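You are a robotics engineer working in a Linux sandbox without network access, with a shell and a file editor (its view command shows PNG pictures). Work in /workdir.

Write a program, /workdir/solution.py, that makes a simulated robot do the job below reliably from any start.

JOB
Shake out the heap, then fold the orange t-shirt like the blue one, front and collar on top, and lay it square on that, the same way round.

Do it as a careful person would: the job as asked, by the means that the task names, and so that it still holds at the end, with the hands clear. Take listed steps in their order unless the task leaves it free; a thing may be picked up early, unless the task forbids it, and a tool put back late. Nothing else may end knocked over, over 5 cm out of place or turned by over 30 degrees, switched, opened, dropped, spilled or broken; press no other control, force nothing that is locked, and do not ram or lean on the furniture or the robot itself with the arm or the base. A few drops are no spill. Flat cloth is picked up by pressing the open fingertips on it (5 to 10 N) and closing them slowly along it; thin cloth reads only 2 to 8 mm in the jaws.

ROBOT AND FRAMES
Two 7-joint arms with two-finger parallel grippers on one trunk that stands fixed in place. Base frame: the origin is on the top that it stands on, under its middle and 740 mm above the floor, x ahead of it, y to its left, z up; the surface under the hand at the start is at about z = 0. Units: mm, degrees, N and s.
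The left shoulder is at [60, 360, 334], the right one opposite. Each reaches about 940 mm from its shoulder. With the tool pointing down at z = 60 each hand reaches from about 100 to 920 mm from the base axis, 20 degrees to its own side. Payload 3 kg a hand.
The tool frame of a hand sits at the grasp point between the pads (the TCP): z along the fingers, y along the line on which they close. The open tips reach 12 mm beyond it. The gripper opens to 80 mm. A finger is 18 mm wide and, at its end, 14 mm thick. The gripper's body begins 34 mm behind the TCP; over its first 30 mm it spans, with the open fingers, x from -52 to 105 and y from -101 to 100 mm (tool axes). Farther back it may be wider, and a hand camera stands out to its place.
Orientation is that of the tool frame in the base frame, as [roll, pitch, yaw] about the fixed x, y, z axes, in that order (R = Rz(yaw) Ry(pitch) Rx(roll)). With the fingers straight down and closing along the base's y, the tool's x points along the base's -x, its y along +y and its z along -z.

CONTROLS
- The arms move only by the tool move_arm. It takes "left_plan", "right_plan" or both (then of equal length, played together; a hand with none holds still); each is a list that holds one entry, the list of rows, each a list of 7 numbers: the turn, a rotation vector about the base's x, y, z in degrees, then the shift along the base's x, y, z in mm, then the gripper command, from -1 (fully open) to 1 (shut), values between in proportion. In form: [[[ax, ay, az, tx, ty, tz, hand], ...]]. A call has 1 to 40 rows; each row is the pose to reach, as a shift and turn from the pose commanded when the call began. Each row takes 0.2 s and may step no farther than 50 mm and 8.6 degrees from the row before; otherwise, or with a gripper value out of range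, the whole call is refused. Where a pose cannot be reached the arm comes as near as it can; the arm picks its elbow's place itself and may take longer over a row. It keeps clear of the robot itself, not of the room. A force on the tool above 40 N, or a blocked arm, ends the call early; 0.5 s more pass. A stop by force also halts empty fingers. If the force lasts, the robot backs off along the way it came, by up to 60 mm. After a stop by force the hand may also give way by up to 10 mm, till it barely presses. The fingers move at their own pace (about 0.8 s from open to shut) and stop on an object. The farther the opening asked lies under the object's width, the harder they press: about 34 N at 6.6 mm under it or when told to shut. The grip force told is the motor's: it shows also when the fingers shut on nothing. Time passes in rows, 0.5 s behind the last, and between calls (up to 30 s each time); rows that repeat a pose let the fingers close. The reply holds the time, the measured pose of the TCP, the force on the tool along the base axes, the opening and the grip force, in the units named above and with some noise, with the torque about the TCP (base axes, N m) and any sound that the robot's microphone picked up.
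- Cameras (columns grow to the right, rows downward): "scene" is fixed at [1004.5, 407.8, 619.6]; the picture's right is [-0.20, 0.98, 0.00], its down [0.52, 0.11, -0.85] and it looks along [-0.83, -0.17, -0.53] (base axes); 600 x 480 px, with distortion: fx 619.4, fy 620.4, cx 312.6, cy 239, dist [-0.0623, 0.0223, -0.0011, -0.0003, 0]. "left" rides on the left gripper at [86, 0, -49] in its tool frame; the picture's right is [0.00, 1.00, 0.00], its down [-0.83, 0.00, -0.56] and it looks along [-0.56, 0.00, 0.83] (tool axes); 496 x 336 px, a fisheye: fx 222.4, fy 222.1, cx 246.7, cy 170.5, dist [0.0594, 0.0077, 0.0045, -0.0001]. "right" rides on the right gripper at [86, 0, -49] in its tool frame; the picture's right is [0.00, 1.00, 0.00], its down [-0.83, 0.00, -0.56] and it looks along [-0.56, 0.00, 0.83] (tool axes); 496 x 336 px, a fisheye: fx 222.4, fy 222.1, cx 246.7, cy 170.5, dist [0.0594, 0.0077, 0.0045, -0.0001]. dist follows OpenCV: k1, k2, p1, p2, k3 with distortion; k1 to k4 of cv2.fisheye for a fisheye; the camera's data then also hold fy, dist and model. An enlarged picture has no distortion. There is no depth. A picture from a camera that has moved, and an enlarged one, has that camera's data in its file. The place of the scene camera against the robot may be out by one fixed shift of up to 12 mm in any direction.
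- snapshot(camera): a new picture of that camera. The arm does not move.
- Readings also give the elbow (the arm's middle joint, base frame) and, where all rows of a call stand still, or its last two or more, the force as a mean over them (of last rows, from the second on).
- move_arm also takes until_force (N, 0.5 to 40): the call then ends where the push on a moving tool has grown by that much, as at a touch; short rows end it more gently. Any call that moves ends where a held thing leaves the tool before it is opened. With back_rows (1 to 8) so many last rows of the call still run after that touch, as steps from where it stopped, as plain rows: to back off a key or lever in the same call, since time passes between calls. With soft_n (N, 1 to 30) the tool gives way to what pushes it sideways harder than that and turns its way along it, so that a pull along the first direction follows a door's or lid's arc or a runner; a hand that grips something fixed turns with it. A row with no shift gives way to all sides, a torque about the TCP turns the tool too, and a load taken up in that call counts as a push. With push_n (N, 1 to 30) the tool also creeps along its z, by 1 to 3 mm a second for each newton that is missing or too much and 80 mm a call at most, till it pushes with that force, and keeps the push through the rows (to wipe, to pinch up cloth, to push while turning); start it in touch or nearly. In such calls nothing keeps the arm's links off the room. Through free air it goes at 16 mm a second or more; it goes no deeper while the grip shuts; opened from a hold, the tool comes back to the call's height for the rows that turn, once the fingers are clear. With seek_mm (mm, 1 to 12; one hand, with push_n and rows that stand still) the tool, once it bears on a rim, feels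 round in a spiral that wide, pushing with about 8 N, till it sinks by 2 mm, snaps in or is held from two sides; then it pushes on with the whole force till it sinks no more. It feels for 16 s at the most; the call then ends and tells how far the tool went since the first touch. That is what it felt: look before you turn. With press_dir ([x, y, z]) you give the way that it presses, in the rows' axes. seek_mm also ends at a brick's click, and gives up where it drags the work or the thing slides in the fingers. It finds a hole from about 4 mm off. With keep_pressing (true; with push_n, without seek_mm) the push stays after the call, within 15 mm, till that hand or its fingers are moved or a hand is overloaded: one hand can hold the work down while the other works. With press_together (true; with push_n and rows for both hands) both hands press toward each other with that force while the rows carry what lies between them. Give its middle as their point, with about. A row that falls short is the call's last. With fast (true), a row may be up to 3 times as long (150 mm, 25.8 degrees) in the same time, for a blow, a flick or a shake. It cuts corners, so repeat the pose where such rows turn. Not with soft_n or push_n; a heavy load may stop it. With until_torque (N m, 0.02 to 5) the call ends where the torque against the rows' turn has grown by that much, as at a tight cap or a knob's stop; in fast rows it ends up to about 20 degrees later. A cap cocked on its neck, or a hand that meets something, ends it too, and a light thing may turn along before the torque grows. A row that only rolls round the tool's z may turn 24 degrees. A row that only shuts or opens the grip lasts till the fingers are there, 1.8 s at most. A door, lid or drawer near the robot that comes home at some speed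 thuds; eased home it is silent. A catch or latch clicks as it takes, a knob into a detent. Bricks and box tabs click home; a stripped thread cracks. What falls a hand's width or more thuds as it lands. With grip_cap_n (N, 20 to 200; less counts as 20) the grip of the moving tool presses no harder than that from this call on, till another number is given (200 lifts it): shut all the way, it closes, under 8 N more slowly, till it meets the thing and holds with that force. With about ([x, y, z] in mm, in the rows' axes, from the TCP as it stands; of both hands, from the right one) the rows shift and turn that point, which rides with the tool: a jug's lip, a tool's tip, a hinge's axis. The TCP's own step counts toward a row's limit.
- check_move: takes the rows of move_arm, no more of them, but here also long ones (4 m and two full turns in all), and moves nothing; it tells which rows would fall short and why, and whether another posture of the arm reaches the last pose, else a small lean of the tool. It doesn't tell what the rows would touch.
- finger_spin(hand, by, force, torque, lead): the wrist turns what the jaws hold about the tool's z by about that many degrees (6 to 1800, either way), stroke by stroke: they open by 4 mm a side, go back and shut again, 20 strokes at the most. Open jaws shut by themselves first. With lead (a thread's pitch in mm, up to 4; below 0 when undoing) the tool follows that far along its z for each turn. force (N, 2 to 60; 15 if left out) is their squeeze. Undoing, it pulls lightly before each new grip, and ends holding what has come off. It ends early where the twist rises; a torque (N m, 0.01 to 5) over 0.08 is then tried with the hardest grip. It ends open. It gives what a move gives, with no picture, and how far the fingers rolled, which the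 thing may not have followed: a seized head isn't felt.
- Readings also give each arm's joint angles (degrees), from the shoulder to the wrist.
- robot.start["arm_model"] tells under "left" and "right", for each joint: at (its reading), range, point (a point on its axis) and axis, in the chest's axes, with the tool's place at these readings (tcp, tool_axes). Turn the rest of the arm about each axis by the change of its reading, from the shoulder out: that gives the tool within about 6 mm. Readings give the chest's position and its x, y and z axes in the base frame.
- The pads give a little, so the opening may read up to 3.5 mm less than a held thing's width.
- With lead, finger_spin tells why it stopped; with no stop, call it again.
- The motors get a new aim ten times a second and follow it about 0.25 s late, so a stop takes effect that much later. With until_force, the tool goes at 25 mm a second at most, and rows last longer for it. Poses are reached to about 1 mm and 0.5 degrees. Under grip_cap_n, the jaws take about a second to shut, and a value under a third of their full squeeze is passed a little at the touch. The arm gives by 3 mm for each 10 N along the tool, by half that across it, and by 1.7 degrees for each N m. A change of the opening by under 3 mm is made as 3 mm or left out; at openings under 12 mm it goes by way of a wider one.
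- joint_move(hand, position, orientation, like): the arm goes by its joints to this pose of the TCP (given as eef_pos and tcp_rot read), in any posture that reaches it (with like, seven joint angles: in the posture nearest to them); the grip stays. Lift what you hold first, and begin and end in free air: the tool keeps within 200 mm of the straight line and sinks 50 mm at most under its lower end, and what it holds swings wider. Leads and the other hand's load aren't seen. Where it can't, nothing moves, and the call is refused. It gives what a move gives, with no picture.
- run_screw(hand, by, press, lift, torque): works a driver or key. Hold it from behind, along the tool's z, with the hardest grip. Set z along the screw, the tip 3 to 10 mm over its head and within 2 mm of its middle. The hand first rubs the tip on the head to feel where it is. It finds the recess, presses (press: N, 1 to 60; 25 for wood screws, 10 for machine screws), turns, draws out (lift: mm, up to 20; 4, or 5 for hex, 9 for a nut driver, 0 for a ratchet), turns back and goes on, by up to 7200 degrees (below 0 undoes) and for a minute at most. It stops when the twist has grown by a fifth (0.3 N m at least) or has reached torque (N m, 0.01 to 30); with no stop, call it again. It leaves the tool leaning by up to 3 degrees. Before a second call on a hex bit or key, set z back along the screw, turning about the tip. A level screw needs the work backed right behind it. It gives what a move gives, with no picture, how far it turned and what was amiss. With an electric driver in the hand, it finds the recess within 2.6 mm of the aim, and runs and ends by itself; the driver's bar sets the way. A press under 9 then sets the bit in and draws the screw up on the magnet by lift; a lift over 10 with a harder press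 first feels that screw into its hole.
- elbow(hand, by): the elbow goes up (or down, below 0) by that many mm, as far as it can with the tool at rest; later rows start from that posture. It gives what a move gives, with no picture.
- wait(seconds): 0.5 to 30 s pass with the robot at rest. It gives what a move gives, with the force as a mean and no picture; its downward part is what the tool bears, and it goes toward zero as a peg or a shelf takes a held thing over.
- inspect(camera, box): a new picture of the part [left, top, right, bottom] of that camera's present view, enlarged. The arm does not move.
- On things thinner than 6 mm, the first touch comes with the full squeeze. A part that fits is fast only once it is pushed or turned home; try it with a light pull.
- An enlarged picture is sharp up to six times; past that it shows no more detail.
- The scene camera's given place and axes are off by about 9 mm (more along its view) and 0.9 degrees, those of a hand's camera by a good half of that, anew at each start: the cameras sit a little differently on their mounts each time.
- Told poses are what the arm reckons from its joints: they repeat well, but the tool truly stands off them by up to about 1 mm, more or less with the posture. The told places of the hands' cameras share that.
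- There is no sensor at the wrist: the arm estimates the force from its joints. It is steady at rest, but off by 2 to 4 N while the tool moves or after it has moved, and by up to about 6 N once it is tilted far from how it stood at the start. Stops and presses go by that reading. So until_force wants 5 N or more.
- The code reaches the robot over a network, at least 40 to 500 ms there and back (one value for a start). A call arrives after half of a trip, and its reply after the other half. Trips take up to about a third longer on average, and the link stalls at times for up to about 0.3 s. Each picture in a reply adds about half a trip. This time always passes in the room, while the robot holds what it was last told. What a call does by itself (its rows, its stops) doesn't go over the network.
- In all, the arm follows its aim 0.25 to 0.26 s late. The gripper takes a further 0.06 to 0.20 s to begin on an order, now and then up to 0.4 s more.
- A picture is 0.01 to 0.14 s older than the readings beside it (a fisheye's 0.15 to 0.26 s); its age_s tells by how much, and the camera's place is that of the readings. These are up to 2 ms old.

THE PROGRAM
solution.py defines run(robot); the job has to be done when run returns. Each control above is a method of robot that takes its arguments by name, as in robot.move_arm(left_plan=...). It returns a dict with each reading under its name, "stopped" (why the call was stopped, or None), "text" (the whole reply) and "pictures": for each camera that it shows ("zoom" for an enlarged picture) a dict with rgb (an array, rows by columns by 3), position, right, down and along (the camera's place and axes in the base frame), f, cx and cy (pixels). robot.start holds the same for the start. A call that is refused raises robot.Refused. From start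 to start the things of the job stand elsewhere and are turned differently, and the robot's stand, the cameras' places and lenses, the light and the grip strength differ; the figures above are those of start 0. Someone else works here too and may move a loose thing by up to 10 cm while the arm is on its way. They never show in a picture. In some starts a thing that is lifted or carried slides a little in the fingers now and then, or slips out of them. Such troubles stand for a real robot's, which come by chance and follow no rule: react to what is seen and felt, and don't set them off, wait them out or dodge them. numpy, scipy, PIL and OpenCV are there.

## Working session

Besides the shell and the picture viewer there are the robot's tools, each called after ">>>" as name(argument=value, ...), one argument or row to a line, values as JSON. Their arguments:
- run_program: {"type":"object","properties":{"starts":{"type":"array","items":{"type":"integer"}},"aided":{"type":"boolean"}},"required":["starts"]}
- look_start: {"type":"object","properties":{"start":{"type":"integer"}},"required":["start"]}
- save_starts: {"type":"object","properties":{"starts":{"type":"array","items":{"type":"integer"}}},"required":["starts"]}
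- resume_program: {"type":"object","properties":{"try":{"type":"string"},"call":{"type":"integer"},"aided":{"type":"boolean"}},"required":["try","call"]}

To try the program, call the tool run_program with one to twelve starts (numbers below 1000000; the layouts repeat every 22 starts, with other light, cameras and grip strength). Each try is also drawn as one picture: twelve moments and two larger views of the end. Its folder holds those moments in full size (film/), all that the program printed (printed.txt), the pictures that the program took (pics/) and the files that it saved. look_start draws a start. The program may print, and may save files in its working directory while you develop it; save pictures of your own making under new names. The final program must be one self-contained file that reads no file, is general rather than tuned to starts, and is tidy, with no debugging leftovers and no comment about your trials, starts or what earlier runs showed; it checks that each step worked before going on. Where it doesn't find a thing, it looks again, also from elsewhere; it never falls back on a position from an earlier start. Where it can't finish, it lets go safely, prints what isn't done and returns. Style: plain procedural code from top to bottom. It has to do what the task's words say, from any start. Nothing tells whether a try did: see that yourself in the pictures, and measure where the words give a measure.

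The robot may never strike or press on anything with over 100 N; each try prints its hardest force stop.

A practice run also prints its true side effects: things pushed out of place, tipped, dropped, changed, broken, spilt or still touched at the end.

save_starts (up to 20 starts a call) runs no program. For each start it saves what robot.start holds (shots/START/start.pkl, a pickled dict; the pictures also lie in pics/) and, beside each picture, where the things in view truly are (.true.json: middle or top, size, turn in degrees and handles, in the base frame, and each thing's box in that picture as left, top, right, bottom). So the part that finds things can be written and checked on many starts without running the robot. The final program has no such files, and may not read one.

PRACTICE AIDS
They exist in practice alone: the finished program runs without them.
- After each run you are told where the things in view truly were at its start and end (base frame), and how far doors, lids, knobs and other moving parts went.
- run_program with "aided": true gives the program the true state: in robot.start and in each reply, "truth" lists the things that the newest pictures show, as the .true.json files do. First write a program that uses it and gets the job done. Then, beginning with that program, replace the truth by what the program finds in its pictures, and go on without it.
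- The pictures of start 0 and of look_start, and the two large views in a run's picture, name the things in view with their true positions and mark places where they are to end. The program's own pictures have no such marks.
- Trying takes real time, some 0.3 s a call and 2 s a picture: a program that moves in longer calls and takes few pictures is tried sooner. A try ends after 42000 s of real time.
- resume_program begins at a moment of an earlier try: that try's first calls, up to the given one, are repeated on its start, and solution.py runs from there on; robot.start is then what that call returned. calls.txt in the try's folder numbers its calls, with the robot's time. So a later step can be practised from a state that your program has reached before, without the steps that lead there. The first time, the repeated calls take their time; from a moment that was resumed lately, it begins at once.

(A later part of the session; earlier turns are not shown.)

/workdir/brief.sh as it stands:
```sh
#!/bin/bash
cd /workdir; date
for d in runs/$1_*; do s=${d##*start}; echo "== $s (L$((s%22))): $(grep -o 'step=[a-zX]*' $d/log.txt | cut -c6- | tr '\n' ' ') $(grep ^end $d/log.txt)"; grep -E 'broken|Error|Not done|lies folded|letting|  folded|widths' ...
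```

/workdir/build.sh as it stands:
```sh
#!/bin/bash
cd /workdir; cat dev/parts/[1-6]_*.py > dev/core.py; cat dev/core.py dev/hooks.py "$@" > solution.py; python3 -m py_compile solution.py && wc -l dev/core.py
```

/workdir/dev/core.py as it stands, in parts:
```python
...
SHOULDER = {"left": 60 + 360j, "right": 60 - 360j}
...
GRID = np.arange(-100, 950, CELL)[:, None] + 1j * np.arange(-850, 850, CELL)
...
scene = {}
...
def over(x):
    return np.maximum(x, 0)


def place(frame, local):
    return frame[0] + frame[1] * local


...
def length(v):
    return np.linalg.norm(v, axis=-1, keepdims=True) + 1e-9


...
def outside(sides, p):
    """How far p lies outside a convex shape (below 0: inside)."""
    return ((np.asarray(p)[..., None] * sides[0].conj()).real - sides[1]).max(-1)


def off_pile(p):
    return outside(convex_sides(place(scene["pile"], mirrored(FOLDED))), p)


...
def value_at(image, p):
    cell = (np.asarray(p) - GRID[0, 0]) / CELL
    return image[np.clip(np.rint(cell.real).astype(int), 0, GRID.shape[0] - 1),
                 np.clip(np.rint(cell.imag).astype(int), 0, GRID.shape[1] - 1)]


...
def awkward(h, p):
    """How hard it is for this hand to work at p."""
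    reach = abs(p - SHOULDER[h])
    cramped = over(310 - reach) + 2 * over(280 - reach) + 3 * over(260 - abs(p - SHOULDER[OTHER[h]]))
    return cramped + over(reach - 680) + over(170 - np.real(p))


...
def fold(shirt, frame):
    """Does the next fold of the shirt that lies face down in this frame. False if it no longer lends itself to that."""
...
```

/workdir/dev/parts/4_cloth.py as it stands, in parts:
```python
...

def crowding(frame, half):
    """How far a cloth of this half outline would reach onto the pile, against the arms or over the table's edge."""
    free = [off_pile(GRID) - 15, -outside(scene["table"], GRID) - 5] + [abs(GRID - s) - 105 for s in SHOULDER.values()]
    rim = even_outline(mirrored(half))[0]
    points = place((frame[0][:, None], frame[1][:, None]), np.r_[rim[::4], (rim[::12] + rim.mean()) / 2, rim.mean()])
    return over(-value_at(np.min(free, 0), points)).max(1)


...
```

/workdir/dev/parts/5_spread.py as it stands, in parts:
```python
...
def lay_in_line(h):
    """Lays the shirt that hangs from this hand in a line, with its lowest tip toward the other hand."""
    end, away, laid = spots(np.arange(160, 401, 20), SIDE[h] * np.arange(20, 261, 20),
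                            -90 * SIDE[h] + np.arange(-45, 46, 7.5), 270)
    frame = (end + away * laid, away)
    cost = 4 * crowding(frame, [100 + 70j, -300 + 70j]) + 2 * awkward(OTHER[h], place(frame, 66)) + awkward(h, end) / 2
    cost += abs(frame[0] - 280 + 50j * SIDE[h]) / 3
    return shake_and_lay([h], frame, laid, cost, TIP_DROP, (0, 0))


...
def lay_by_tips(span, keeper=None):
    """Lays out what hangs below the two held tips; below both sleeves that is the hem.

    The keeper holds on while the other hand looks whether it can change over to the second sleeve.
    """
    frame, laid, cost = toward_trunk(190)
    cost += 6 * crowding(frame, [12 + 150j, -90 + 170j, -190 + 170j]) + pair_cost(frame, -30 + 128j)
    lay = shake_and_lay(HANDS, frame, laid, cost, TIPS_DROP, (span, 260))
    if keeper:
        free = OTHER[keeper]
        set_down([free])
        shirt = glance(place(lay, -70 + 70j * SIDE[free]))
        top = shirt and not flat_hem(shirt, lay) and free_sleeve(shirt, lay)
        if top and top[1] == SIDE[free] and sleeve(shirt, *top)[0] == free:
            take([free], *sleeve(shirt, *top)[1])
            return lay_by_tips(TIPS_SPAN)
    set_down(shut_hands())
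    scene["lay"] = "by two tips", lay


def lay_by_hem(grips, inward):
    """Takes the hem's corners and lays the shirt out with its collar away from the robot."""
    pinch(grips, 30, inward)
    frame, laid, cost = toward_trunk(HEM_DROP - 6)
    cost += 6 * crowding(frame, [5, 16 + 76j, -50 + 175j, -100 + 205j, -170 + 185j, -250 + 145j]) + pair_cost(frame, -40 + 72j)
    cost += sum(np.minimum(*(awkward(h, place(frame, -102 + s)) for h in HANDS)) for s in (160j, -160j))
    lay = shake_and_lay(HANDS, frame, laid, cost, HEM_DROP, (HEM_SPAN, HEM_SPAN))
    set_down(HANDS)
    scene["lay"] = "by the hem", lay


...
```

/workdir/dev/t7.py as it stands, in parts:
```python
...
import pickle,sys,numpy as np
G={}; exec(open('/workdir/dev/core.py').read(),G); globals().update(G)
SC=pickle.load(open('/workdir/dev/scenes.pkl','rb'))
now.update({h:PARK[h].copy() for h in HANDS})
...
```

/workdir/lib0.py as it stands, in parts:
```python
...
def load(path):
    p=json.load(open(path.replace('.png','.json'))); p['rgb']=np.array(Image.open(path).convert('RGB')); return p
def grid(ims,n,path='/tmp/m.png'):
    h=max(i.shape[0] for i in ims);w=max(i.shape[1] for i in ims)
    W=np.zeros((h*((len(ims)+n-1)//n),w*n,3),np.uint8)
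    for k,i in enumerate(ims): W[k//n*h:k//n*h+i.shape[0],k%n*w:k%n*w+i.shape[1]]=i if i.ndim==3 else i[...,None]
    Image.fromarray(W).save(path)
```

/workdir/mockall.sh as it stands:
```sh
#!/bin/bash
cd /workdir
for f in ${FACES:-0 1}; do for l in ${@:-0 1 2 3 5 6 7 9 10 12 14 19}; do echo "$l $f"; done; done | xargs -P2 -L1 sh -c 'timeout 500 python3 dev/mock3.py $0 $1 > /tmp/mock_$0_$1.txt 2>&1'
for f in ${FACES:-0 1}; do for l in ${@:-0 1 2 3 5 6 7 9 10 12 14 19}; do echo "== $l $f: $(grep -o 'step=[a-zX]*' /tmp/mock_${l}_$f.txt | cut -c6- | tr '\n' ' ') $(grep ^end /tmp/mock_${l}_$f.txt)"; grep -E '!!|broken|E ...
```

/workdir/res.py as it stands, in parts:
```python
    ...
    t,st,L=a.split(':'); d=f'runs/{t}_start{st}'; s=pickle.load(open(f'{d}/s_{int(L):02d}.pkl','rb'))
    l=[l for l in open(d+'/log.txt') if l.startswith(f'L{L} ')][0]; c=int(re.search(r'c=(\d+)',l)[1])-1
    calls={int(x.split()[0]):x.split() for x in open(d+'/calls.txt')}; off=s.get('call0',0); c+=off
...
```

```bash
cd /workdir && cat > dev/t8.py <<'E'
import pickle,sys,numpy as np,cv2
sys.path.insert(0,'/workdir')
from lib0 import grid
G={}; exec(open('/workdir/dev/core.py').read(),G); globals().update(G)
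SC=pickle.load(open('/workdir/dev/scenes.pkl','rb'))
ims=[]
for L in map(int,sys.argv[1:]):
    scene.update(SC[L])
    im=np.zeros(GRID.shape+(3,),'u1'); im[outside(scene['table'],GRID)<0]=(130,90,55); im[off_pile(GRID)<0]=(50,80,160)
    both=(awkward('left',GRID)<1)&(awkward('right',GRID)<1); im[both]+=np.array([0,40,0],'u1')
    for s in SHOULDER.values(): im[abs(GRID-s)<105]=200
    im[abs(GRID)<55]=200
    im[abs(GRID-place(scene['pile'],70))<12]=255
    im[abs(GRID-SC[L]['heap'])<30]=(255,120,0)
    im[(GRID.real%100==0)&(GRID.imag%100==0)]=255
    ims.append(cv2.putText(np.ascontiguousarray(im[::-1,::-1]),str(L),(5,25),0,.8,(255,255,0),2))
grid(ims,2)
E
python3 dev/t8.py 3 7 9 12
```

```text
(no output)
```

View /tmp/m.png

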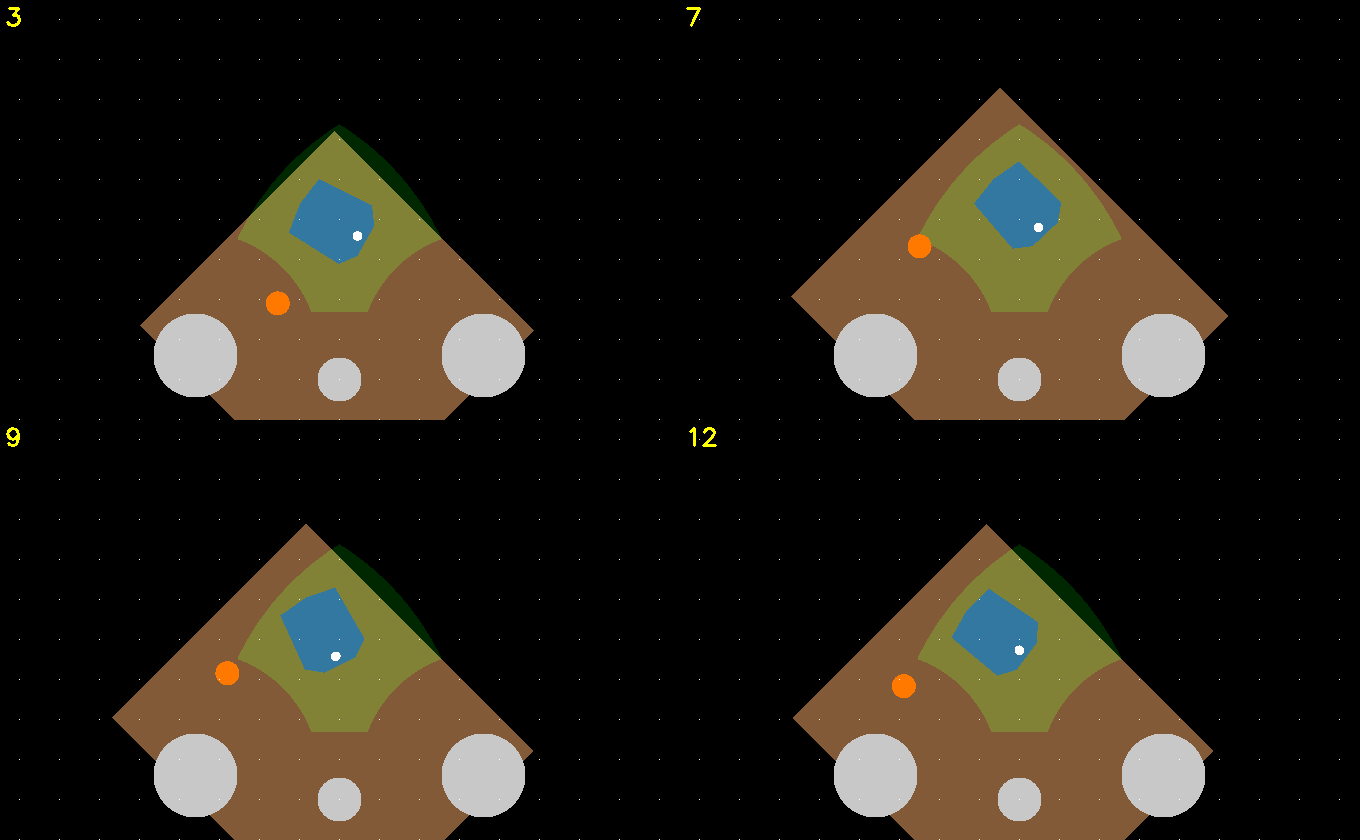

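```bash
cd /workdir && python3 - <<'E'
p='dev/parts/4_cloth.py'; s=open(p).read()
s=s.replace('''    """How far a cloth of this half outline would reach onto the pile, against the arms or over the table's edge."""''','''    """The cost of a cloth of this half outline reaching onto the pile, against the arms or over the table's edge."""''')
s=s.replace('''    return over(-value_at(np.min(free, 0), points)).max(1)
''','''    depth = over(-value_at(np.min(free, 0), points)).max(1)
    return 5 * depth + depth**2 / 4
''')
open(p,'w').write(s)
for p in ('dev/parts/5_spread.py','dev/parts/6_fold.py'):
    s=open(p).read(); s=s.replace('6 * crowding','crowding').replace('4 * crowding(frame, [100 + 70j, -300 + 70j])','crowding(frame, [100 + 70j, -300 + 70j]) / 2'); open(p,'w').write(s)
s=open('dev/t7.py').read().replace('6*c1','c1').replace('[:400]','[:1600]'); open('dev/t7.py','w').write(s)
E
./build.sh; python3 dev/t7.py 3 7 9 12 | cut -c1-90; sed -n '/^sl\|^def shake\|^sal/,$p' dev/mock3.py | head -60; tail -45 dev/mock3.py | cut -c1-220
```

```text
1167 dev/core.py
3 pile (393+16j) -119
   0 (264+10j) -30 laid 160 cost 347 = 236 7 7 97 spare -69
   1 (257+5j) -30 laid 170 cost 348 = 233 0 7 108 spare -68
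   420 (282+19j) -15 laid 100 cost 440 = 265 52 4 120 spare 10
   471 (270+0j) 0 laid 160 cost 447 = 247 0 0 200 spare 27
   486 (270+15j) 0 laid 160 cost 449 = 247 2 0 200 spare 23
   496 (274-29j) 7 laid 120 cost 449 = 261 11 2 175 spare 6
7 pile (431+0j) -137
   0 (301+2j) -23 laid 190 cost 237 = 205 2 6 25 spare -65
   1 (306+21j) -23 laid 180 cost 239 = 214 0 6 19 spare -61
   66 (307+22j) -23 laid 100 cost 273 = 249 0 6 18 spare 10
   79 (317+40j) -30 laid 100 cost 275 = 246 0 7 22 spare 11
   84 (307-22j) 23 laid 100 cost 276 = 249 3 6 18 spare 10
   86 (317-40j) 30 laid 100 cost 278 = 246 3 7 22 spare 11
9 pile (420+41j) -153
   0 (304+5j) 23 laid 210 cost 220 = 193 0 6 21 spare -67
   1 (310-13j) 23 laid 200 cost 224 = 201 2 6 16 spare -70
   43 (322-52j) 23 laid 100 cost 262 = 252 0 6 4 spare 20
   54 (317-33j) 23 laid 110 cost 266 = 244 8 6 9 spare 7
   58 (325-35j) 30 laid 110 cost 268 = 236 11 7 13 spare 11
   78 (307-22j) 23 laid 100 cost 273 = 249 0 6 18 spare 10
12 pile (415+56j) -127
   0 (304-10j) 23 laid 210 cost 225 = 198 0 6 21 spare -72
   1 (304+5j) 23 laid 210 cost 234 = 193 15 6 21 spare -67
   61 (307-22j) 23 laid 100 cost 273 = 249 0 6 18 spare 10
   65 (317-25j) 30 laid 100 cost 274 = 245 0 7 22 spare 10
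   70 (317-40j) 30 laid 100 cost 275 = 246 0 7 22 spare 11
   81 (322-52j) 23 laid 100 cost 278 = 252 16 6 4 spare 20
    def move_arm(s,**k):
        r=super().move_arm(**k)
        for h in ('left','right'): s.r[h+'_opening']=r[h+'_opening']=max(r[h+'_opening'],5)
        return r
    def snapshot(s,camera):
        s.r['time']+=.4; s.n+=1
        for k,(h,p) in enumerate(s.sv):
            if h==camera: s.sv.pop(k); return {'pictures':{camera:p}}
        p=dict(s.start['pictures'][camera]); R=Rot.from_euler('xyz',s.r[camera+'_tcp_rot'],degrees=True)
        p['position']=list(np.array(s.r[camera+'_eef_pos'])+R.apply([86,0,-49]));p['right']=R.apply([0,1,0]);p['down']=R.apply([-.828,0,-.561]);p['along']=R.apply([-.561,0,.828])
        q=G['corrected']({**p,'hand':camera})
        im=np.zeros_like(p['rgb']); im[:]=(130,90,55)
        def fill(poly,z,c):
            u,v,_=project(q,G['in_space'](poly,z)); cv2.fillPoly(im,[(np.c_[u,v]*16).astype('i4')],c,cv2.LINE_8,4)
        fill(dense(place(SC['pile'],mirrored(G['FOLDED']))),35,(55,75,95))
        P=dense(C['poly']); fill(P,G['height'](P)+4,(150,78,48))
        if C['daisy'] is not None: P=C['daisy']+43*np.exp(1j*np.arange(20)*np.pi/10); fill(P,G['height'](P)+4,(160,150,135))
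        p['rgb']=im
        return {'pictures':{camera:p}}
def laid(fr,hands,frame,l,cost,drop,spans):
    now=G['now']; back=min(local(fr,np.mean([flat(now[h]) for h in hands])).real-50,-150); C['daisy']=None
    def cut(P): q=local(fr,dense(P)); return place(fr,np.maximum(q.real,back)+1j*q.imag)
    if drop==420:
        C['line']+=1; s=-30 if C['line']==1 else 85
        C['poly']=place(fr,np.array([s,s-50+45j,-290+50j,-290-50j,s-60-55j]))
    elif drop==290:
        C['tips']+=1
        if C['tips']==1:
            side=-1 if VAR else 1
            S=mirrored(G['TOP']+G['SLEEVE']+[-372+143j]); f=(0,G['heading'](-36*side)); P=place(f,S); P=P-P.real.max()-1j*place(f,-145).imag
            C['poly']=cut(place(fr,P)); C['daisy']=None
        else: C['poly']=cut(place(fr,mirrored([0,143j,-200+143j,-260+180j])))
    else:
        C['hem']+=1; C['fr']=fr
        C['poly']=cut(place(fr,mirrored(G['TOP']+[-75+185j,-160+185j,-170+146j,-372+143j])))
        if VAR and C['hem']==1: C['daisy']=place(fr,-140)
G['_wrap']('shake_and_lay',laid)
def sleeve(r,shirt,frame,s):
    q=local(C['fr'],C['poly']); lim=88+np.maximum(-q.real-150,0)*.25; C['poly']=place(C['fr'],q.real+1j*s*np.minimum(q.imag*s,lim))
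G['_wrap']('fold_sleeve',sleeve)
def packet(fr): C['poly']=place(fr,mirrored([88,97+48j,82+84j,-96+82j,-96])); C['daisy']=place(fr,-48)
def lg(r,hands,toward,*a):
    if len(hands)==2: packet((G['scene']['shirt'],toward))
G['_wrap']('let_go',lg); G['_wrap']('carry',lambda *a: packet(G['scene']['pile']))
G['run'](M(L)); print(open('log.txt').read())
```

```bash
cd /workdir && python3 - <<'E'
p='dev/parts/5_spread.py'; s=open(p).read()
s=s.replace('''for s in (160j, -160j))
''','''for s in (160j, -160j)) + 3 * over(180 - laid)
''')
open(p,'w').write(s)
E
./build.sh; ./mockall.sh 2>&1 | cut -c1-200
```

```text
1167 dev/core.py
== 0 0: start line line line tips tips hem sleeve folded  end t=208 c=115 real=11
== 1 0: start line line line tips tips line tips tips hem sleeve folded carried  end t=266 c=144 real=13
== 2 0: start line line line tips tips line tips tips hem sleeve folded carried  end t=264 c=144 real=13
== 3 0: start line line line tips tips line tips tips hem sleeve folded  end t=253 c=139 real=13
!! call 79 gap 1 pole 44  row 3/10 ['right'] L10[286. 130. 384.] R0[304.  44. 401.] q3 [0, 4]
== 5 0: start line line line tips tips line tips tips hem sleeve folded  end t=243 c=135 real=12
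== 6 0: start line line line tips tips hem sleeve folded  end t=208 c=115 real=11
== 7 0: start line line line tips tips hem sleeve folded  end t=207 c=115 real=11
== 9 0: start line line line tips tips hem sleeve folded  end t=210 c=116 real=11
== 10 0: start line line line tips tips hem sleeve folded carried  end t=228 c=124 real=12
== 12 0: start line line line tips tips hem sleeve folded  end t=210 c=116 real=11
== 14 0: start line line line tips tips hem sleeve folded  end t=208 c=115 real=11
== 19 0: start line line line tips tips hem sleeve folded  end t=205 c=114 real=11
== 0 1: start line line line tips tips line tips tips hem line tips tips hem sleeve folded  end t=323 c=176 real=15
== 1 1: start line line line tips tips hem line tips tips hem sleeve folded carried  end t=309 c=165 real=14
== 2 1: start line line line tips tips hem line tips tips hem sleeve folded carried  end t=307 c=165 real=14
== 3 1: start line line line tips tips hem line tips tips hem sleeve folded  end t=295 c=160 real=14
!! call 49 gap -0 pole 54  row 4/10 ['right'] L10[206.  70. 370.] R7[257.  -8. 411.] q3 [30, 2]
!! call 61 gap 3 pole 62  row 3/10 ['right'] L10[288. 128. 384.] R1[284.  41. 406.] q3 [0, 3]
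!! call 99 gap 1 pole 44  row 3/10 ['right'] L10[286. 130. 384.] R0[304.  44. 401.] q3 [0, 4]
== 5 1: start line line line tips tips hem line tips tips hem sleeve folded  end t=288 c=157 real=14
== 6 1: start line line line tips tips line tips tips hem line tips tips hem sleeve folded  end t=322 c=176 real=15
== 7 1: start line line line tips tips line tips tips hem line tips tips hem sleeve folded  end t=320 c=175 real=15
== 9 1: start line line line tips tips line tips tips hem line tips tips hem sleeve folded  end t=327 c=178 real=16
!! call 106 gap 5 pole 45  row 5/10 ['right'] L10[222.  81. 322.] R0[244.  -7. 344.] q3 [2, 10]
== 10 1: start line line line tips tips line tips tips hem line tips tips hem sleeve folded carried  end t=342 c=184 real=16
== 12 1: start line line line tips tips line tips tips hem line tips tips hem sleeve folded  end t=325 c=177 real=15
== 14 1: start line line line tips tips line tips tips hem line tips tips hem sleeve folded  end t=323 c=176 real=15
== 19 1: start line line line tips tips line tips tips hem line tips tips hem sleeve folded  end t=320 c=175 real=14
```

>>> run_program(
  starts=[66,67,68,69,71,72,73,75,296,78,80,85],
  aided=true,
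)

```text
start 66: the program ran to its end; ended at 467 s after 224 calls; force stops 0; side effects: none; picture: runs/032_start66/film.png
truly, at the start (base frame, mm): orange t-shirt middle [400.0, 246.0, 33.0], its own corners (two of the hem, then the upper outer ends) [[334.0, 166.0, 3.0], [413.0, 207.0, 1.0], [496.0, 218.0, 4.0], [322.0, 308.0, 1.0]], the middle of its top edge [459.0, 328.0, 11.0], 23% lying open; folded blue t-shirt middle [537.0, -4.0, 30.0], turned 136.0 degrees; folded yellow t-shirt middle [536.0, -12.0, 10.0], turned 133.0 degrees
truly, at the end (base frame, mm): orange t-shirt middle [259.0, 59.0, 17.0], its own corners (two of the hem, then the upper outer ends) [[367.0, 39.0, 2.0], [230.0, 175.0, 5.0], [343.0, 180.0, 1.0], [164.0, -104.0, 2.0]], the middle of its top edge [303.0, -34.0, 8.0], 35% lying open; folded blue t-shirt middle [537.0, -8.0, 30.0], turned 134.0 degrees; folded yellow t-shirt middle [537.0, -15.0, 10.0], turned 132.0 degrees

start 67: the program ran to its end; ended at 407 s after 190 calls; force stops 0; side effects: none; picture: runs/032_start67/film.png
truly, at the start (base frame, mm): orange t-shirt middle [390.0, -398.0, 33.0], its own corners (two of the hem, then the upper outer ends) [[303.0, -340.0, 3.0], [352.0, -414.0, 1.0], [372.0, -496.0, 4.0], [444.0, -313.0, 1.0]], the middle of its top edge [478.0, -448.0, 11.0], 23% lying open; folded blue t-shirt middle [181.0, -566.0, 30.0], turned 58.0 degrees
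truly, at the end (base frame, mm): orange t-shirt middle [319.0, -46.0, 11.0], its own corners (two of the hem, then the upper outer ends) [[502.0, -97.0, 7.0], [365.0, 127.0, 2.0], [176.0, 67.0, 6.0], [357.0, -215.0, 4.0]], the middle of its top edge [346.0, -28.0, 9.0], 56% lying open

start 68: the program ran to its end; ended at 422 s after 192 calls; force stops 0; side effects: none; picture: runs/032_start68/film.png
truly, at the start (base frame, mm): orange t-shirt middle [556.0, -365.0, 33.0], its own corners (two of the hem, then the upper outer ends) [[458.0, -330.0, 3.0], [523.0, -391.0, 1.0], [562.0, -465.0, 4.0], [587.0, -270.0, 1.0]], the middle of its top edge [653.0, -393.0, 11.0], 23% lying open; folded blue t-shirt middle [311.0, -499.0, 30.0], turned 44.0 degrees; folded yellow t-shirt middle [303.0, -498.0, 10.0], turned 41.0 degrees
truly, at the end (base frame, mm): orange t-shirt middle [340.0, -118.0, 22.0], its own corners (two of the hem, then the upper outer ends) [[312.0, -74.0, 2.0], [249.0, -50.0, 6.0], [320.0, -234.0, 3.0], [385.0, -195.0, 19.0]], the middle of its top edge [370.0, -184.0, 32.0], 28% lying open; folded blue t-shirt middle [311.0, -499.0, 30.0], turned 44.0 degrees; folded yellow t-shirt middle [303.0, -498.0, 10.0], turned 41.0 degrees

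start 69: the program ran to its end; ended at 475 s after 206 calls; force stops 0; side effects: none; picture: runs/032_start69/film.png
truly, at the start (base frame, mm): orange t-shirt middle [188.0, 156.0, 33.0], its own corners (two of the hem, then the upper outer ends) [[152.0, 58.0, 3.0], [213.0, 123.0, 1.0], [288.0, 161.0, 4.0], [93.0, 189.0, 1.0]], the middle of its top edge [216.0, 253.0, 11.0], 23% lying open; folded blue t-shirt middle [394.0, 11.0, 30.0], turned 151.0 degrees; folded yellow t-shirt middle [398.0, 2.0, 10.0], turned 148.0 degrees
truly, at the end (base frame, mm): orange t-shirt middle [129.0, 6.0, 14.0], its own corners (two of the hem, then the upper outer ends) [[249.0, -152.0, 6.0], [259.0, 122.0, 2.0], [118.0, 129.0, 30.0], [108.0, -169.0, 9.0]], the middle of its top edge [152.0, 25.0, 7.0], 52% lying open; folded blue t-shirt middle [394.0, 11.0, 30.0], turned 151.0 degrees; folded yellow t-shirt middle [398.0, 2.0, 10.0], turned 148.0 degrees

start 71: the program ran to its end; ended at 429 s after 183 calls; force stops 0; side effects: none; picture: runs/032_start71/film.png
truly, at the start (base frame, mm): orange t-shirt middle [339.0, 199.0, 33.0], its own corners (two of the hem, then the upper outer ends) [[306.0, 101.0, 3.0], [365.0, 168.0, 1.0], [438.0, 208.0, 4.0], [243.0, 228.0, 1.0]], the middle of its top edge [363.0, 297.0, 11.0], 23% lying open; folded blue t-shirt middle [514.0, -11.0, 30.0], turned 128.0 degrees; folded yellow t-shirt middle [514.0, -18.0, 10.0], turned 126.0 degrees
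truly, at the end (base frame, mm): orange t-shirt middle [233.0, -35.0, 12.0], its own corners (two of the hem, then the upper outer ends) [[366.0, -179.0, 2.0], [369.0, 105.0, 2.0], [174.0, 127.0, 7.0], [176.0, -144.0, 30.0]], the middle of its top edge [266.0, -36.0, 6.0], 52% lying open; folded blue t-shirt middle [515.0, -11.0, 30.0], turned 128.0 degrees; folded yellow t-shirt middle [514.0, -18.0, 10.0], turned 126.0 degrees

start 72: the program ran to its end; ended at 398 s after 185 calls; force stops 0; side effects: none; picture: runs/032_start72/film.png
truly, at the start (base frame, mm): orange t-shirt middle [367.0, 222.0, 33.0], its own corners (two of the hem, then the upper outer ends) [[318.0, 130.0, 3.0], [387.0, 186.0, 1.0], [467.0, 213.0, 4.0], [278.0, 268.0, 1.0]], the middle of its top edge [409.0, 314.0, 11.0], 23% lying open; folded blue t-shirt middle [513.0, -7.0, 30.0], turned 146.0 degrees; folded yellow t-shirt middle [517.0, -17.0, 10.0], turned 144.0 degrees
truly, at the end (base frame, mm): orange t-shirt middle [251.0, 22.0, 17.0], its own corners (two of the hem, then the upper outer ends) [[201.0, 198.0, 4.0], [339.0, 58.0, 6.0], [160.0, -106.0, 5.0], [381.0, 60.0, 6.0]], the middle of its top edge [217.0, -106.0, 8.0], 33% lying open; folded blue t-shirt middle [516.0, -20.0, 30.0], turned 144.0 degrees; folded yellow t-shirt middle [519.0, -22.0, 10.0], turned 143.0 degrees

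start 73: the program ran to its end; ended at 482 s after 217 calls; force stops 0; side effects: none; picture: runs/032_start73/film.png
truly, at the start (base frame, mm): orange t-shirt middle [332.0, 256.0, 33.0], its own corners (two of the hem, then the upper outer ends) [[314.0, 154.0, 3.0], [362.0, 228.0, 1.0], [429.0, 280.0, 4.0], [232.0, 271.0, 1.0]], the middle of its top edge [341.0, 357.0, 11.0], 23% lying open; folded blue t-shirt middle [431.0, -2.0, 30.0], turned 134.0 degrees; folded yellow t-shirt middle [431.0, -10.0, 10.0], turned 131.0 degrees
truly, at the end (base frame, mm): orange t-shirt middle [165.0, 11.0, 18.0], its own corners (two of the hem, then the upper outer ends) [[169.0, -38.0, 1.0], [80.0, -146.0, 2.0], [328.0, -53.0, 6.0], [65.0, 130.0, 1.0]], the middle of its top edge [202.0, 145.0, 2.0], 44% lying open; folded blue t-shirt middle [434.0, -1.0, 30.0], turned 133.0 degrees; folded yellow t-shirt middle [429.0, -11.0, 10.0], turned 132.0 degrees

start 75: the program ran to its end; ended at 383 s after 169 calls; force stops 0; side effects: none; picture: runs/032_start75/film.png
truly, at the start (base frame, mm): orange t-shirt middle [316.0, 286.0, 33.0], its own corners (two of the hem, then the upper outer ends) [[266.0, 194.0, 3.0], [336.0, 249.0, 1.0], [416.0, 276.0, 4.0], [227.0, 332.0, 1.0]], the middle of its top edge [358.0, 377.0, 11.0], 23% lying open; folded blue t-shirt middle [419.0, 40.0, 30.0], turned 118.0 degrees; folded yellow t-shirt middle [419.0, 35.0, 10.0], turned 115.0 degrees
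truly, at the end (base frame, mm): orange t-shirt middle [137.0, -19.0, 15.0], its own corners (two of the hem, then the upper outer ends) [[108.0, 164.0, 13.0], [270.0, 99.0, 2.0], [168.0, -185.0, 3.0], [179.0, -37.0, 1.0]], the middle of its top edge [78.0, -161.0, 39.0], 44% lying open; folded blue t-shirt middle [422.0, 41.0, 30.0], turned 118.0 degrees; folded yellow t-shirt middle [414.0, 36.0, 10.0], turned 115.0 degrees

start 296: the program ran to its end; ended at 503 s after 203 calls; force stops 0; side effects: none; picture: runs/032_start296/film.png
truly, at the start (base frame, mm): orange t-shirt middle [363.0, 434.0, 33.0], its own corners (two of the hem, then the upper outer ends) [[416.0, 344.0, 3.0], [404.0, 433.0, 1.0], [422.0, 515.0, 4.0], [277.0, 381.0, 1.0]], the middle of its top edge [305.0, 517.0, 11.0], 23% lying open; folded blue t-shirt middle [584.0, 299.0, 30.0], turned 175.0 degrees; folded yellow t-shirt middle [589.0, 294.0, 10.0], turned 172.0 degrees
truly, at the end (base frame, mm): orange t-shirt middle [368.0, 13.0, 13.0], its own corners (two of the hem, then the upper outer ends) [[256.0, -126.0, 3.0], [391.0, -19.0, 1.0], [287.0, 166.0, 5.0], [507.0, -94.0, 1.0]], the middle of its top edge [427.0, 128.0, 3.0], 45% lying open

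start 78: the program ran to its end; ended at 413 s after 188 calls; force stops 0; side effects: none; picture: runs/032_start78/film.png
truly, at the start (base frame, mm): orange t-shirt middle [284.0, 292.0, 33.0], its own corners (two of the hem, then the upper outer ends) [[217.0, 214.0, 3.0], [296.0, 253.0, 1.0], [380.0, 262.0, 4.0], [207.0, 356.0, 1.0]], the middle of its top edge [345.0, 373.0, 11.0], 23% lying open; folded blue t-shirt middle [415.0, 55.0, 30.0], turned 143.0 degrees; folded yellow t-shirt middle [418.0, 45.0, 10.0], turned 140.0 degrees
truly, at the end (base frame, mm): orange t-shirt middle [173.0, -27.0, 12.0], its own corners (two of the hem, then the upper outer ends) [[311.0, -154.0, 2.0], [269.0, 120.0, 6.0], [71.0, 109.0, 8.0], [160.0, -170.0, 22.0]], the middle of its top edge [204.0, -14.0, 16.0], 49% lying open; folded blue t-shirt middle [415.0, 55.0, 30.0], turned 143.0 degrees; folded yellow t-shirt middle [418.0, 45.0, 10.0], turned 140.0 degrees

start 80: the program ran to its end; ended at 503 s after 230 calls; force stops 0; side effects: none; picture: runs/032_start80/film.png
truly, at the start (base frame, mm): orange t-shirt middle [321.0, 176.0, 33.0], its own corners (two of the hem, then the upper outer ends) [[246.0, 104.0, 3.0], [329.0, 135.0, 1.0], [413.0, 136.0, 4.0], [250.0, 247.0, 1.0]], the middle of its top edge [389.0, 250.0, 11.0], 23% lying open; folded blue t-shirt middle [488.0, -26.0, 30.0], turned 135.0 degrees; folded yellow t-shirt middle [488.0, -34.0, 10.0], turned 133.0 degrees
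truly, at the end (base frame, mm): orange t-shirt middle [499.0, -12.0, 50.0], its own corners (two of the hem, then the upper outer ends) [[468.0, -76.0, 47.0], [369.0, 3.0, 30.0], [409.0, 98.0, 1.0], [476.0, -46.0, 53.0]], the middle of its top edge [465.0, -50.0, 59.0], 34% lying open; folded blue t-shirt middle [477.0, -18.0, 30.0], turned 139.0 degrees; folded yellow t-shirt middle [475.0, -27.0, 10.0], turned 136.0 degrees; sewing board middle [369.0, -185.0, -157.0], turned -135.0 degrees

start 85: the program ran to its end; ended at 428 s after 201 calls; force stops 0; side effects: none; picture: runs/032_start85/film.png
truly, at the start (base frame, mm): orange t-shirt middle [345.0, 123.0, 33.0], its own corners (two of the hem, then the upper outer ends) [[270.0, 50.0, 3.0], [353.0, 82.0, 1.0], [437.0, 84.0, 4.0], [273.0, 193.0, 1.0]], the middle of its top edge [412.0, 198.0, 11.0], 23% lying open; folded blue t-shirt middle [527.0, -8.0, 30.0], turned 139.0 degrees; folded yellow t-shirt middle [527.0, -16.0, 10.0], turned 136.0 degrees
truly, at the end (base frame, mm): orange t-shirt middle [270.0, -31.0, 13.0], its own corners (two of the hem, then the upper outer ends) [[198.0, -209.0, 15.0], [320.0, -68.0, 2.0], [157.0, 119.0, 1.0], [430.0, -117.0, 1.0]], the middle of its top edge [305.0, 81.0, 2.0], 45% lying open; folded blue t-shirt middle [521.0, -2.0, 30.0], turned 135.0 degrees; folded yellow t-shirt middle [526.0, -15.0, 10.0], turned 137.0 degrees
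```

```bash
cd /workdir && ./brief.sh 032 12 | cut -c1-230
```

```text
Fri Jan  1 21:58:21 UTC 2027
== 296 (L10): start line tips tips hem sleeve folded line tips tips line tips tips hem line line line tips  end t=503 c=203 real=3132
   widths [[180, 180, 170], [171, 173, 168]] [[[-313, -147, 7], [-326, 144, 9], [-60, 159, 17], [-88, -120, 11], [-15, 3, 7], [-179, 0, 5]]]
   widths [[93, 98, 98], [96, 98, 98]] [[[-329, -78, 26], [-303, 139, 13], [-74, 6, 16], [-86, -24, 14], [-15, 1, 4], [-179, -1, 9]]]
   folded None size 274 214
== 66 (L0): start line line line tips tips line tips tips hem sleeve folded foldedX foldedX line line line line line tips  end t=467 c=224 real=3110
   widths [[172, 181, 168], [174, 225, 217]] [[[-296, -155, 12], [-239, 119, 9], [-61, 143, 13], [-85, -216, 2], [-8, 1, 2], [-175, -3, 5]]]
   widths [[94, 97, 100], [85, 87, 87]] [[[-269, -137, 11], [-232, 85, 26], [-75, 15, 18], [-76, -28, 23], [-8, 1, 2], [-174, 0, 9]]]
   folded None size 202 220
step broken off: the left hand holds no cloth
   folded None size 200 217
step broken off: the left hand holds no cloth
   folded None size 202 217
== 67 (L1): start line line line tips tips line tips tips hem sleeve folded line tips tips line tips  end t=407 c=190 real=2620
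   widths [[171, 197, 216], [172, 174, 164]] [[[-319, -146, 19], [-326, 133, 15], [-91, 218, 6], [-65, -131, 16], [-10, 1, 10], [-180, 1, 5]]]
   widths [[86, 92, 92], [91, 92, 94]] [[[-307, -141, 21], [-309, 128, 19], [-97, 52, 26], [-73, 1, 21], [-6, 0, 4], [-180, 0, 9]]]
   folded None size 226 258
== 68 (L2): start line line line line line tips tips hem line line line tips tips line line line line line line line line  end t=422 c=192 real=2797
step broken off: the shirt stays tangled
== 69 (L3): start line line line line line line line tips tips line tips tips hem line tips tips hem line tips  end t=475 c=206 real=3233
== 71 (L5): start line line line tips tips line tips tips line tips tips line tips tips hem line tips  end t=429 c=183 real=2850
== 72 (L6): start line line line tips tips line tips tips hem sleeve folded foldedX line line line tips  end t=398 c=185 real=2670
   widths [[146, 186, 185], [160, 210, 201]] [[[-300, -144, 14], [-278, 137, 12], [-74, 177, 9], [-73, -196, 1], [-10, 6, 2], [-175, 1, 6]]]
   widths [[94, 96, 97], [85, 85, 91]] [[[-278, -136, 11], [-270, 126, 8], [-79, 21, 11], [-81, -6, 31], [-10, 5, 2], [-175, 5, 9]]]
   folded None size 205 239
step broken off: no room for the move
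   folded None size 205 237
== 73 (L7): start line tips tips hem line tips tips hem sleeve sleeve folded line line line line line tips  end t=482 c=217 real=3187
   widths [[165, 156, 145], [176, 217, 204]] [[[-205, -137, 17], [-205, 138, 15], [-50, 140, 18], [-99, -208, 12], [-20, -13, 7], [-149, -7, 9]]]
   widths [[110, 111, 112], [83, 87, 89]] [[[-201, -36, 43], [-195, 133, 5], [-62, 51, 15], [-109, -34, 16], [-21, -9, 6], [-150, 10, 12]]]
   widths [[98, 91, 85], [83, 85, 89]] [[[-200, -36, 43], [-182, 124, 4], [-63, 34, 8], [-109, -34, 15], [-20, -9, 7], [-150, 5, 13]]]
   folded None size 200 220
step broken off: the right hand holds no cloth
== 75 (L9): start line line line tips tips line line line line line line lineX line line line line line tips  end t=382 c=169 real=2599
step broken off: the left hand holds no cloth
== 78 (L12): start line line line tips tips line line line tips tips line tips tips line line line tips tips line tips  end t=413 c=188 real=3063
== 80 (L14): start line line line tips tips line tips tipsX tipsX line tips tips hem sleeve sleeve folded  end t=503 c=230 real=3094
      2 step broken off: the right hand holds no cloth
   widths [[165, 167, 141], [192, 190, 183]] [[[-264, -140, 8], [-241, 139, 14], [-30, 154, 1], [-43, -177, 2], [2, 2, 5], [-151, -3, 9]]]
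   widths [[110, 99, 91], [87, 90, 90]] [[[-236, -123, 14], [-219, 127, 17], [-36, 24, 25], [-61, -11, 36], [5, 5, 6], [-148, 3, 12]]]
   widths [[90, 82, 86], [87, 92, 93]] [[[-239, -125, 14], [-218, 124, 19], [-36, 9, 13], [-62, -14, 36], [8, 2, 4], [-149, 0, 12]]]
   folded None size 206 253
step broken off: the right hand holds no cloth
== 85 (L19): start line line line tips tips line tips tips line tips tips hem sleeve sleeve folded line tips  end t=428 c=201 real=3126
   widths [[182, 174, 176], [169, 225, 208]] [[[-311, -147, 18], [-288, 136, 12], [-55, 161, 25], [-83, -216, 9], [-6, -4, 3], [-175, -5, 6]]]
   widths [[107, 114, 108], [81, 85, 86]] [[[-289, -134, 34], [-269, 124, 13], [-68, 25, 20], [-70, -28, 25], [-3, -1, 2], [-173, 4, 10]]]
   widths [[87, 94, 103], [81, 85, 86]] [[[-290, -137, 30], [-269, 124, 13], [-69, 14, 15], [-71, -28, 25], [-2, -3, 2], [-174, 2, 9]]]
   folded None size 206 232
```

```bash
cd /workdir && cat > fold.py <<'E'
# fold.py <try> [starts] : per start: hem lay, after sleeves, hang, laid, done(z zoom)
from lib0 import *
import sys,glob,re,os
T=sys.argv[1]; S=sys.argv[2].split(',') if len(sys.argv)>2 and sys.argv[2] else None; N=int(sys.argv[3]) if len(sys.argv)>3 else 270
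ims=[]
def tile(f,tag,crop=0):
    o=np.zeros((N,N,3),'u1')
    if f and os.path.exists(f):
        i=np.array(Image.open(f).convert('RGB'))
        if crop: i=i[crop:-crop,crop:-crop]
        k=N/max(i.shape[:2]); i=cv2.resize(i,None,fx=k,fy=k,interpolation=cv2.INTER_AREA if k<1 else cv2.INTER_CUBIC); o[:i.shape[0],:i.shape[1]]=i[:N,:N]
    ims.append(cv2.putText(o,tag,(3,14),0,.5,(255,255,0),1))
for d in sorted(glob.glob(f'runs/{T}_*')):
    s=d.split('start')[-1]
    if S and s not in S: continue
    L=[(int(a),b) for a,b in re.findall(r'^L(\d+) .*step=(\w+)',open(d+'/log.txt').read(),re.M)]
    for j,(n,st) in enumerate(L):
        if st=='folded' and L[j-1][1]!='folded':
            h=max(m for m,t in L[:j] if t=='hem') if any(t=='hem' for m,t in L[:j]) else 1
            k=sum(1 for i in range(j) if L[i][1]=='folded' and L[i-1][1]!='folded')
            tile(f'{d}/v_{h:02d}.png',f'{s} L{h}',40); tile(f'{d}/v_{n-1:02d}.png',f'L{n-1}',40)
            for w in ('hang','laid'):
                x=sorted(glob.glob(f'{d}/x_*{w}.png')); tile(x[k] if len(x)>k else None,w)
            tile(f'{d}/z_{n:02d}.png',f'L{n}')
grid(ims,5)
E
python3 fold.py 032 296,66,67,72 300
```

```text
(no output)
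```

View /tmp/m.png

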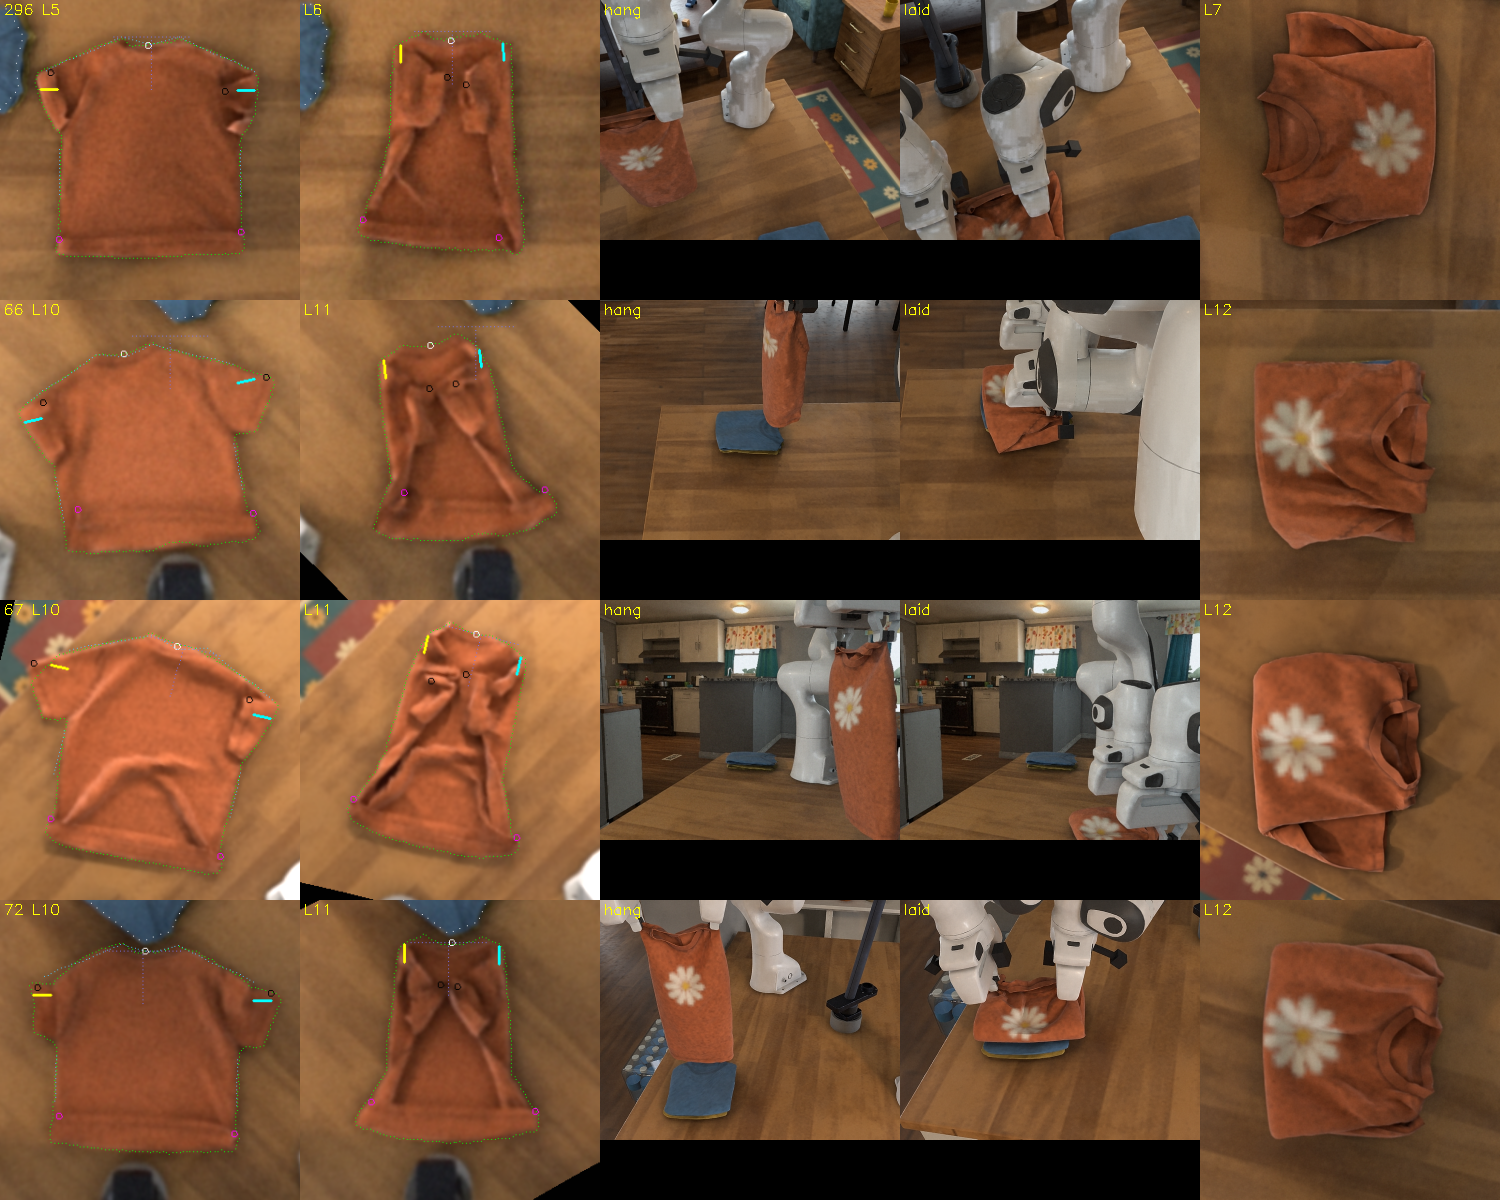

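```bash
cd /workdir
python3 fold.py 032 73,80,85 300
```

```text
(no output)
```

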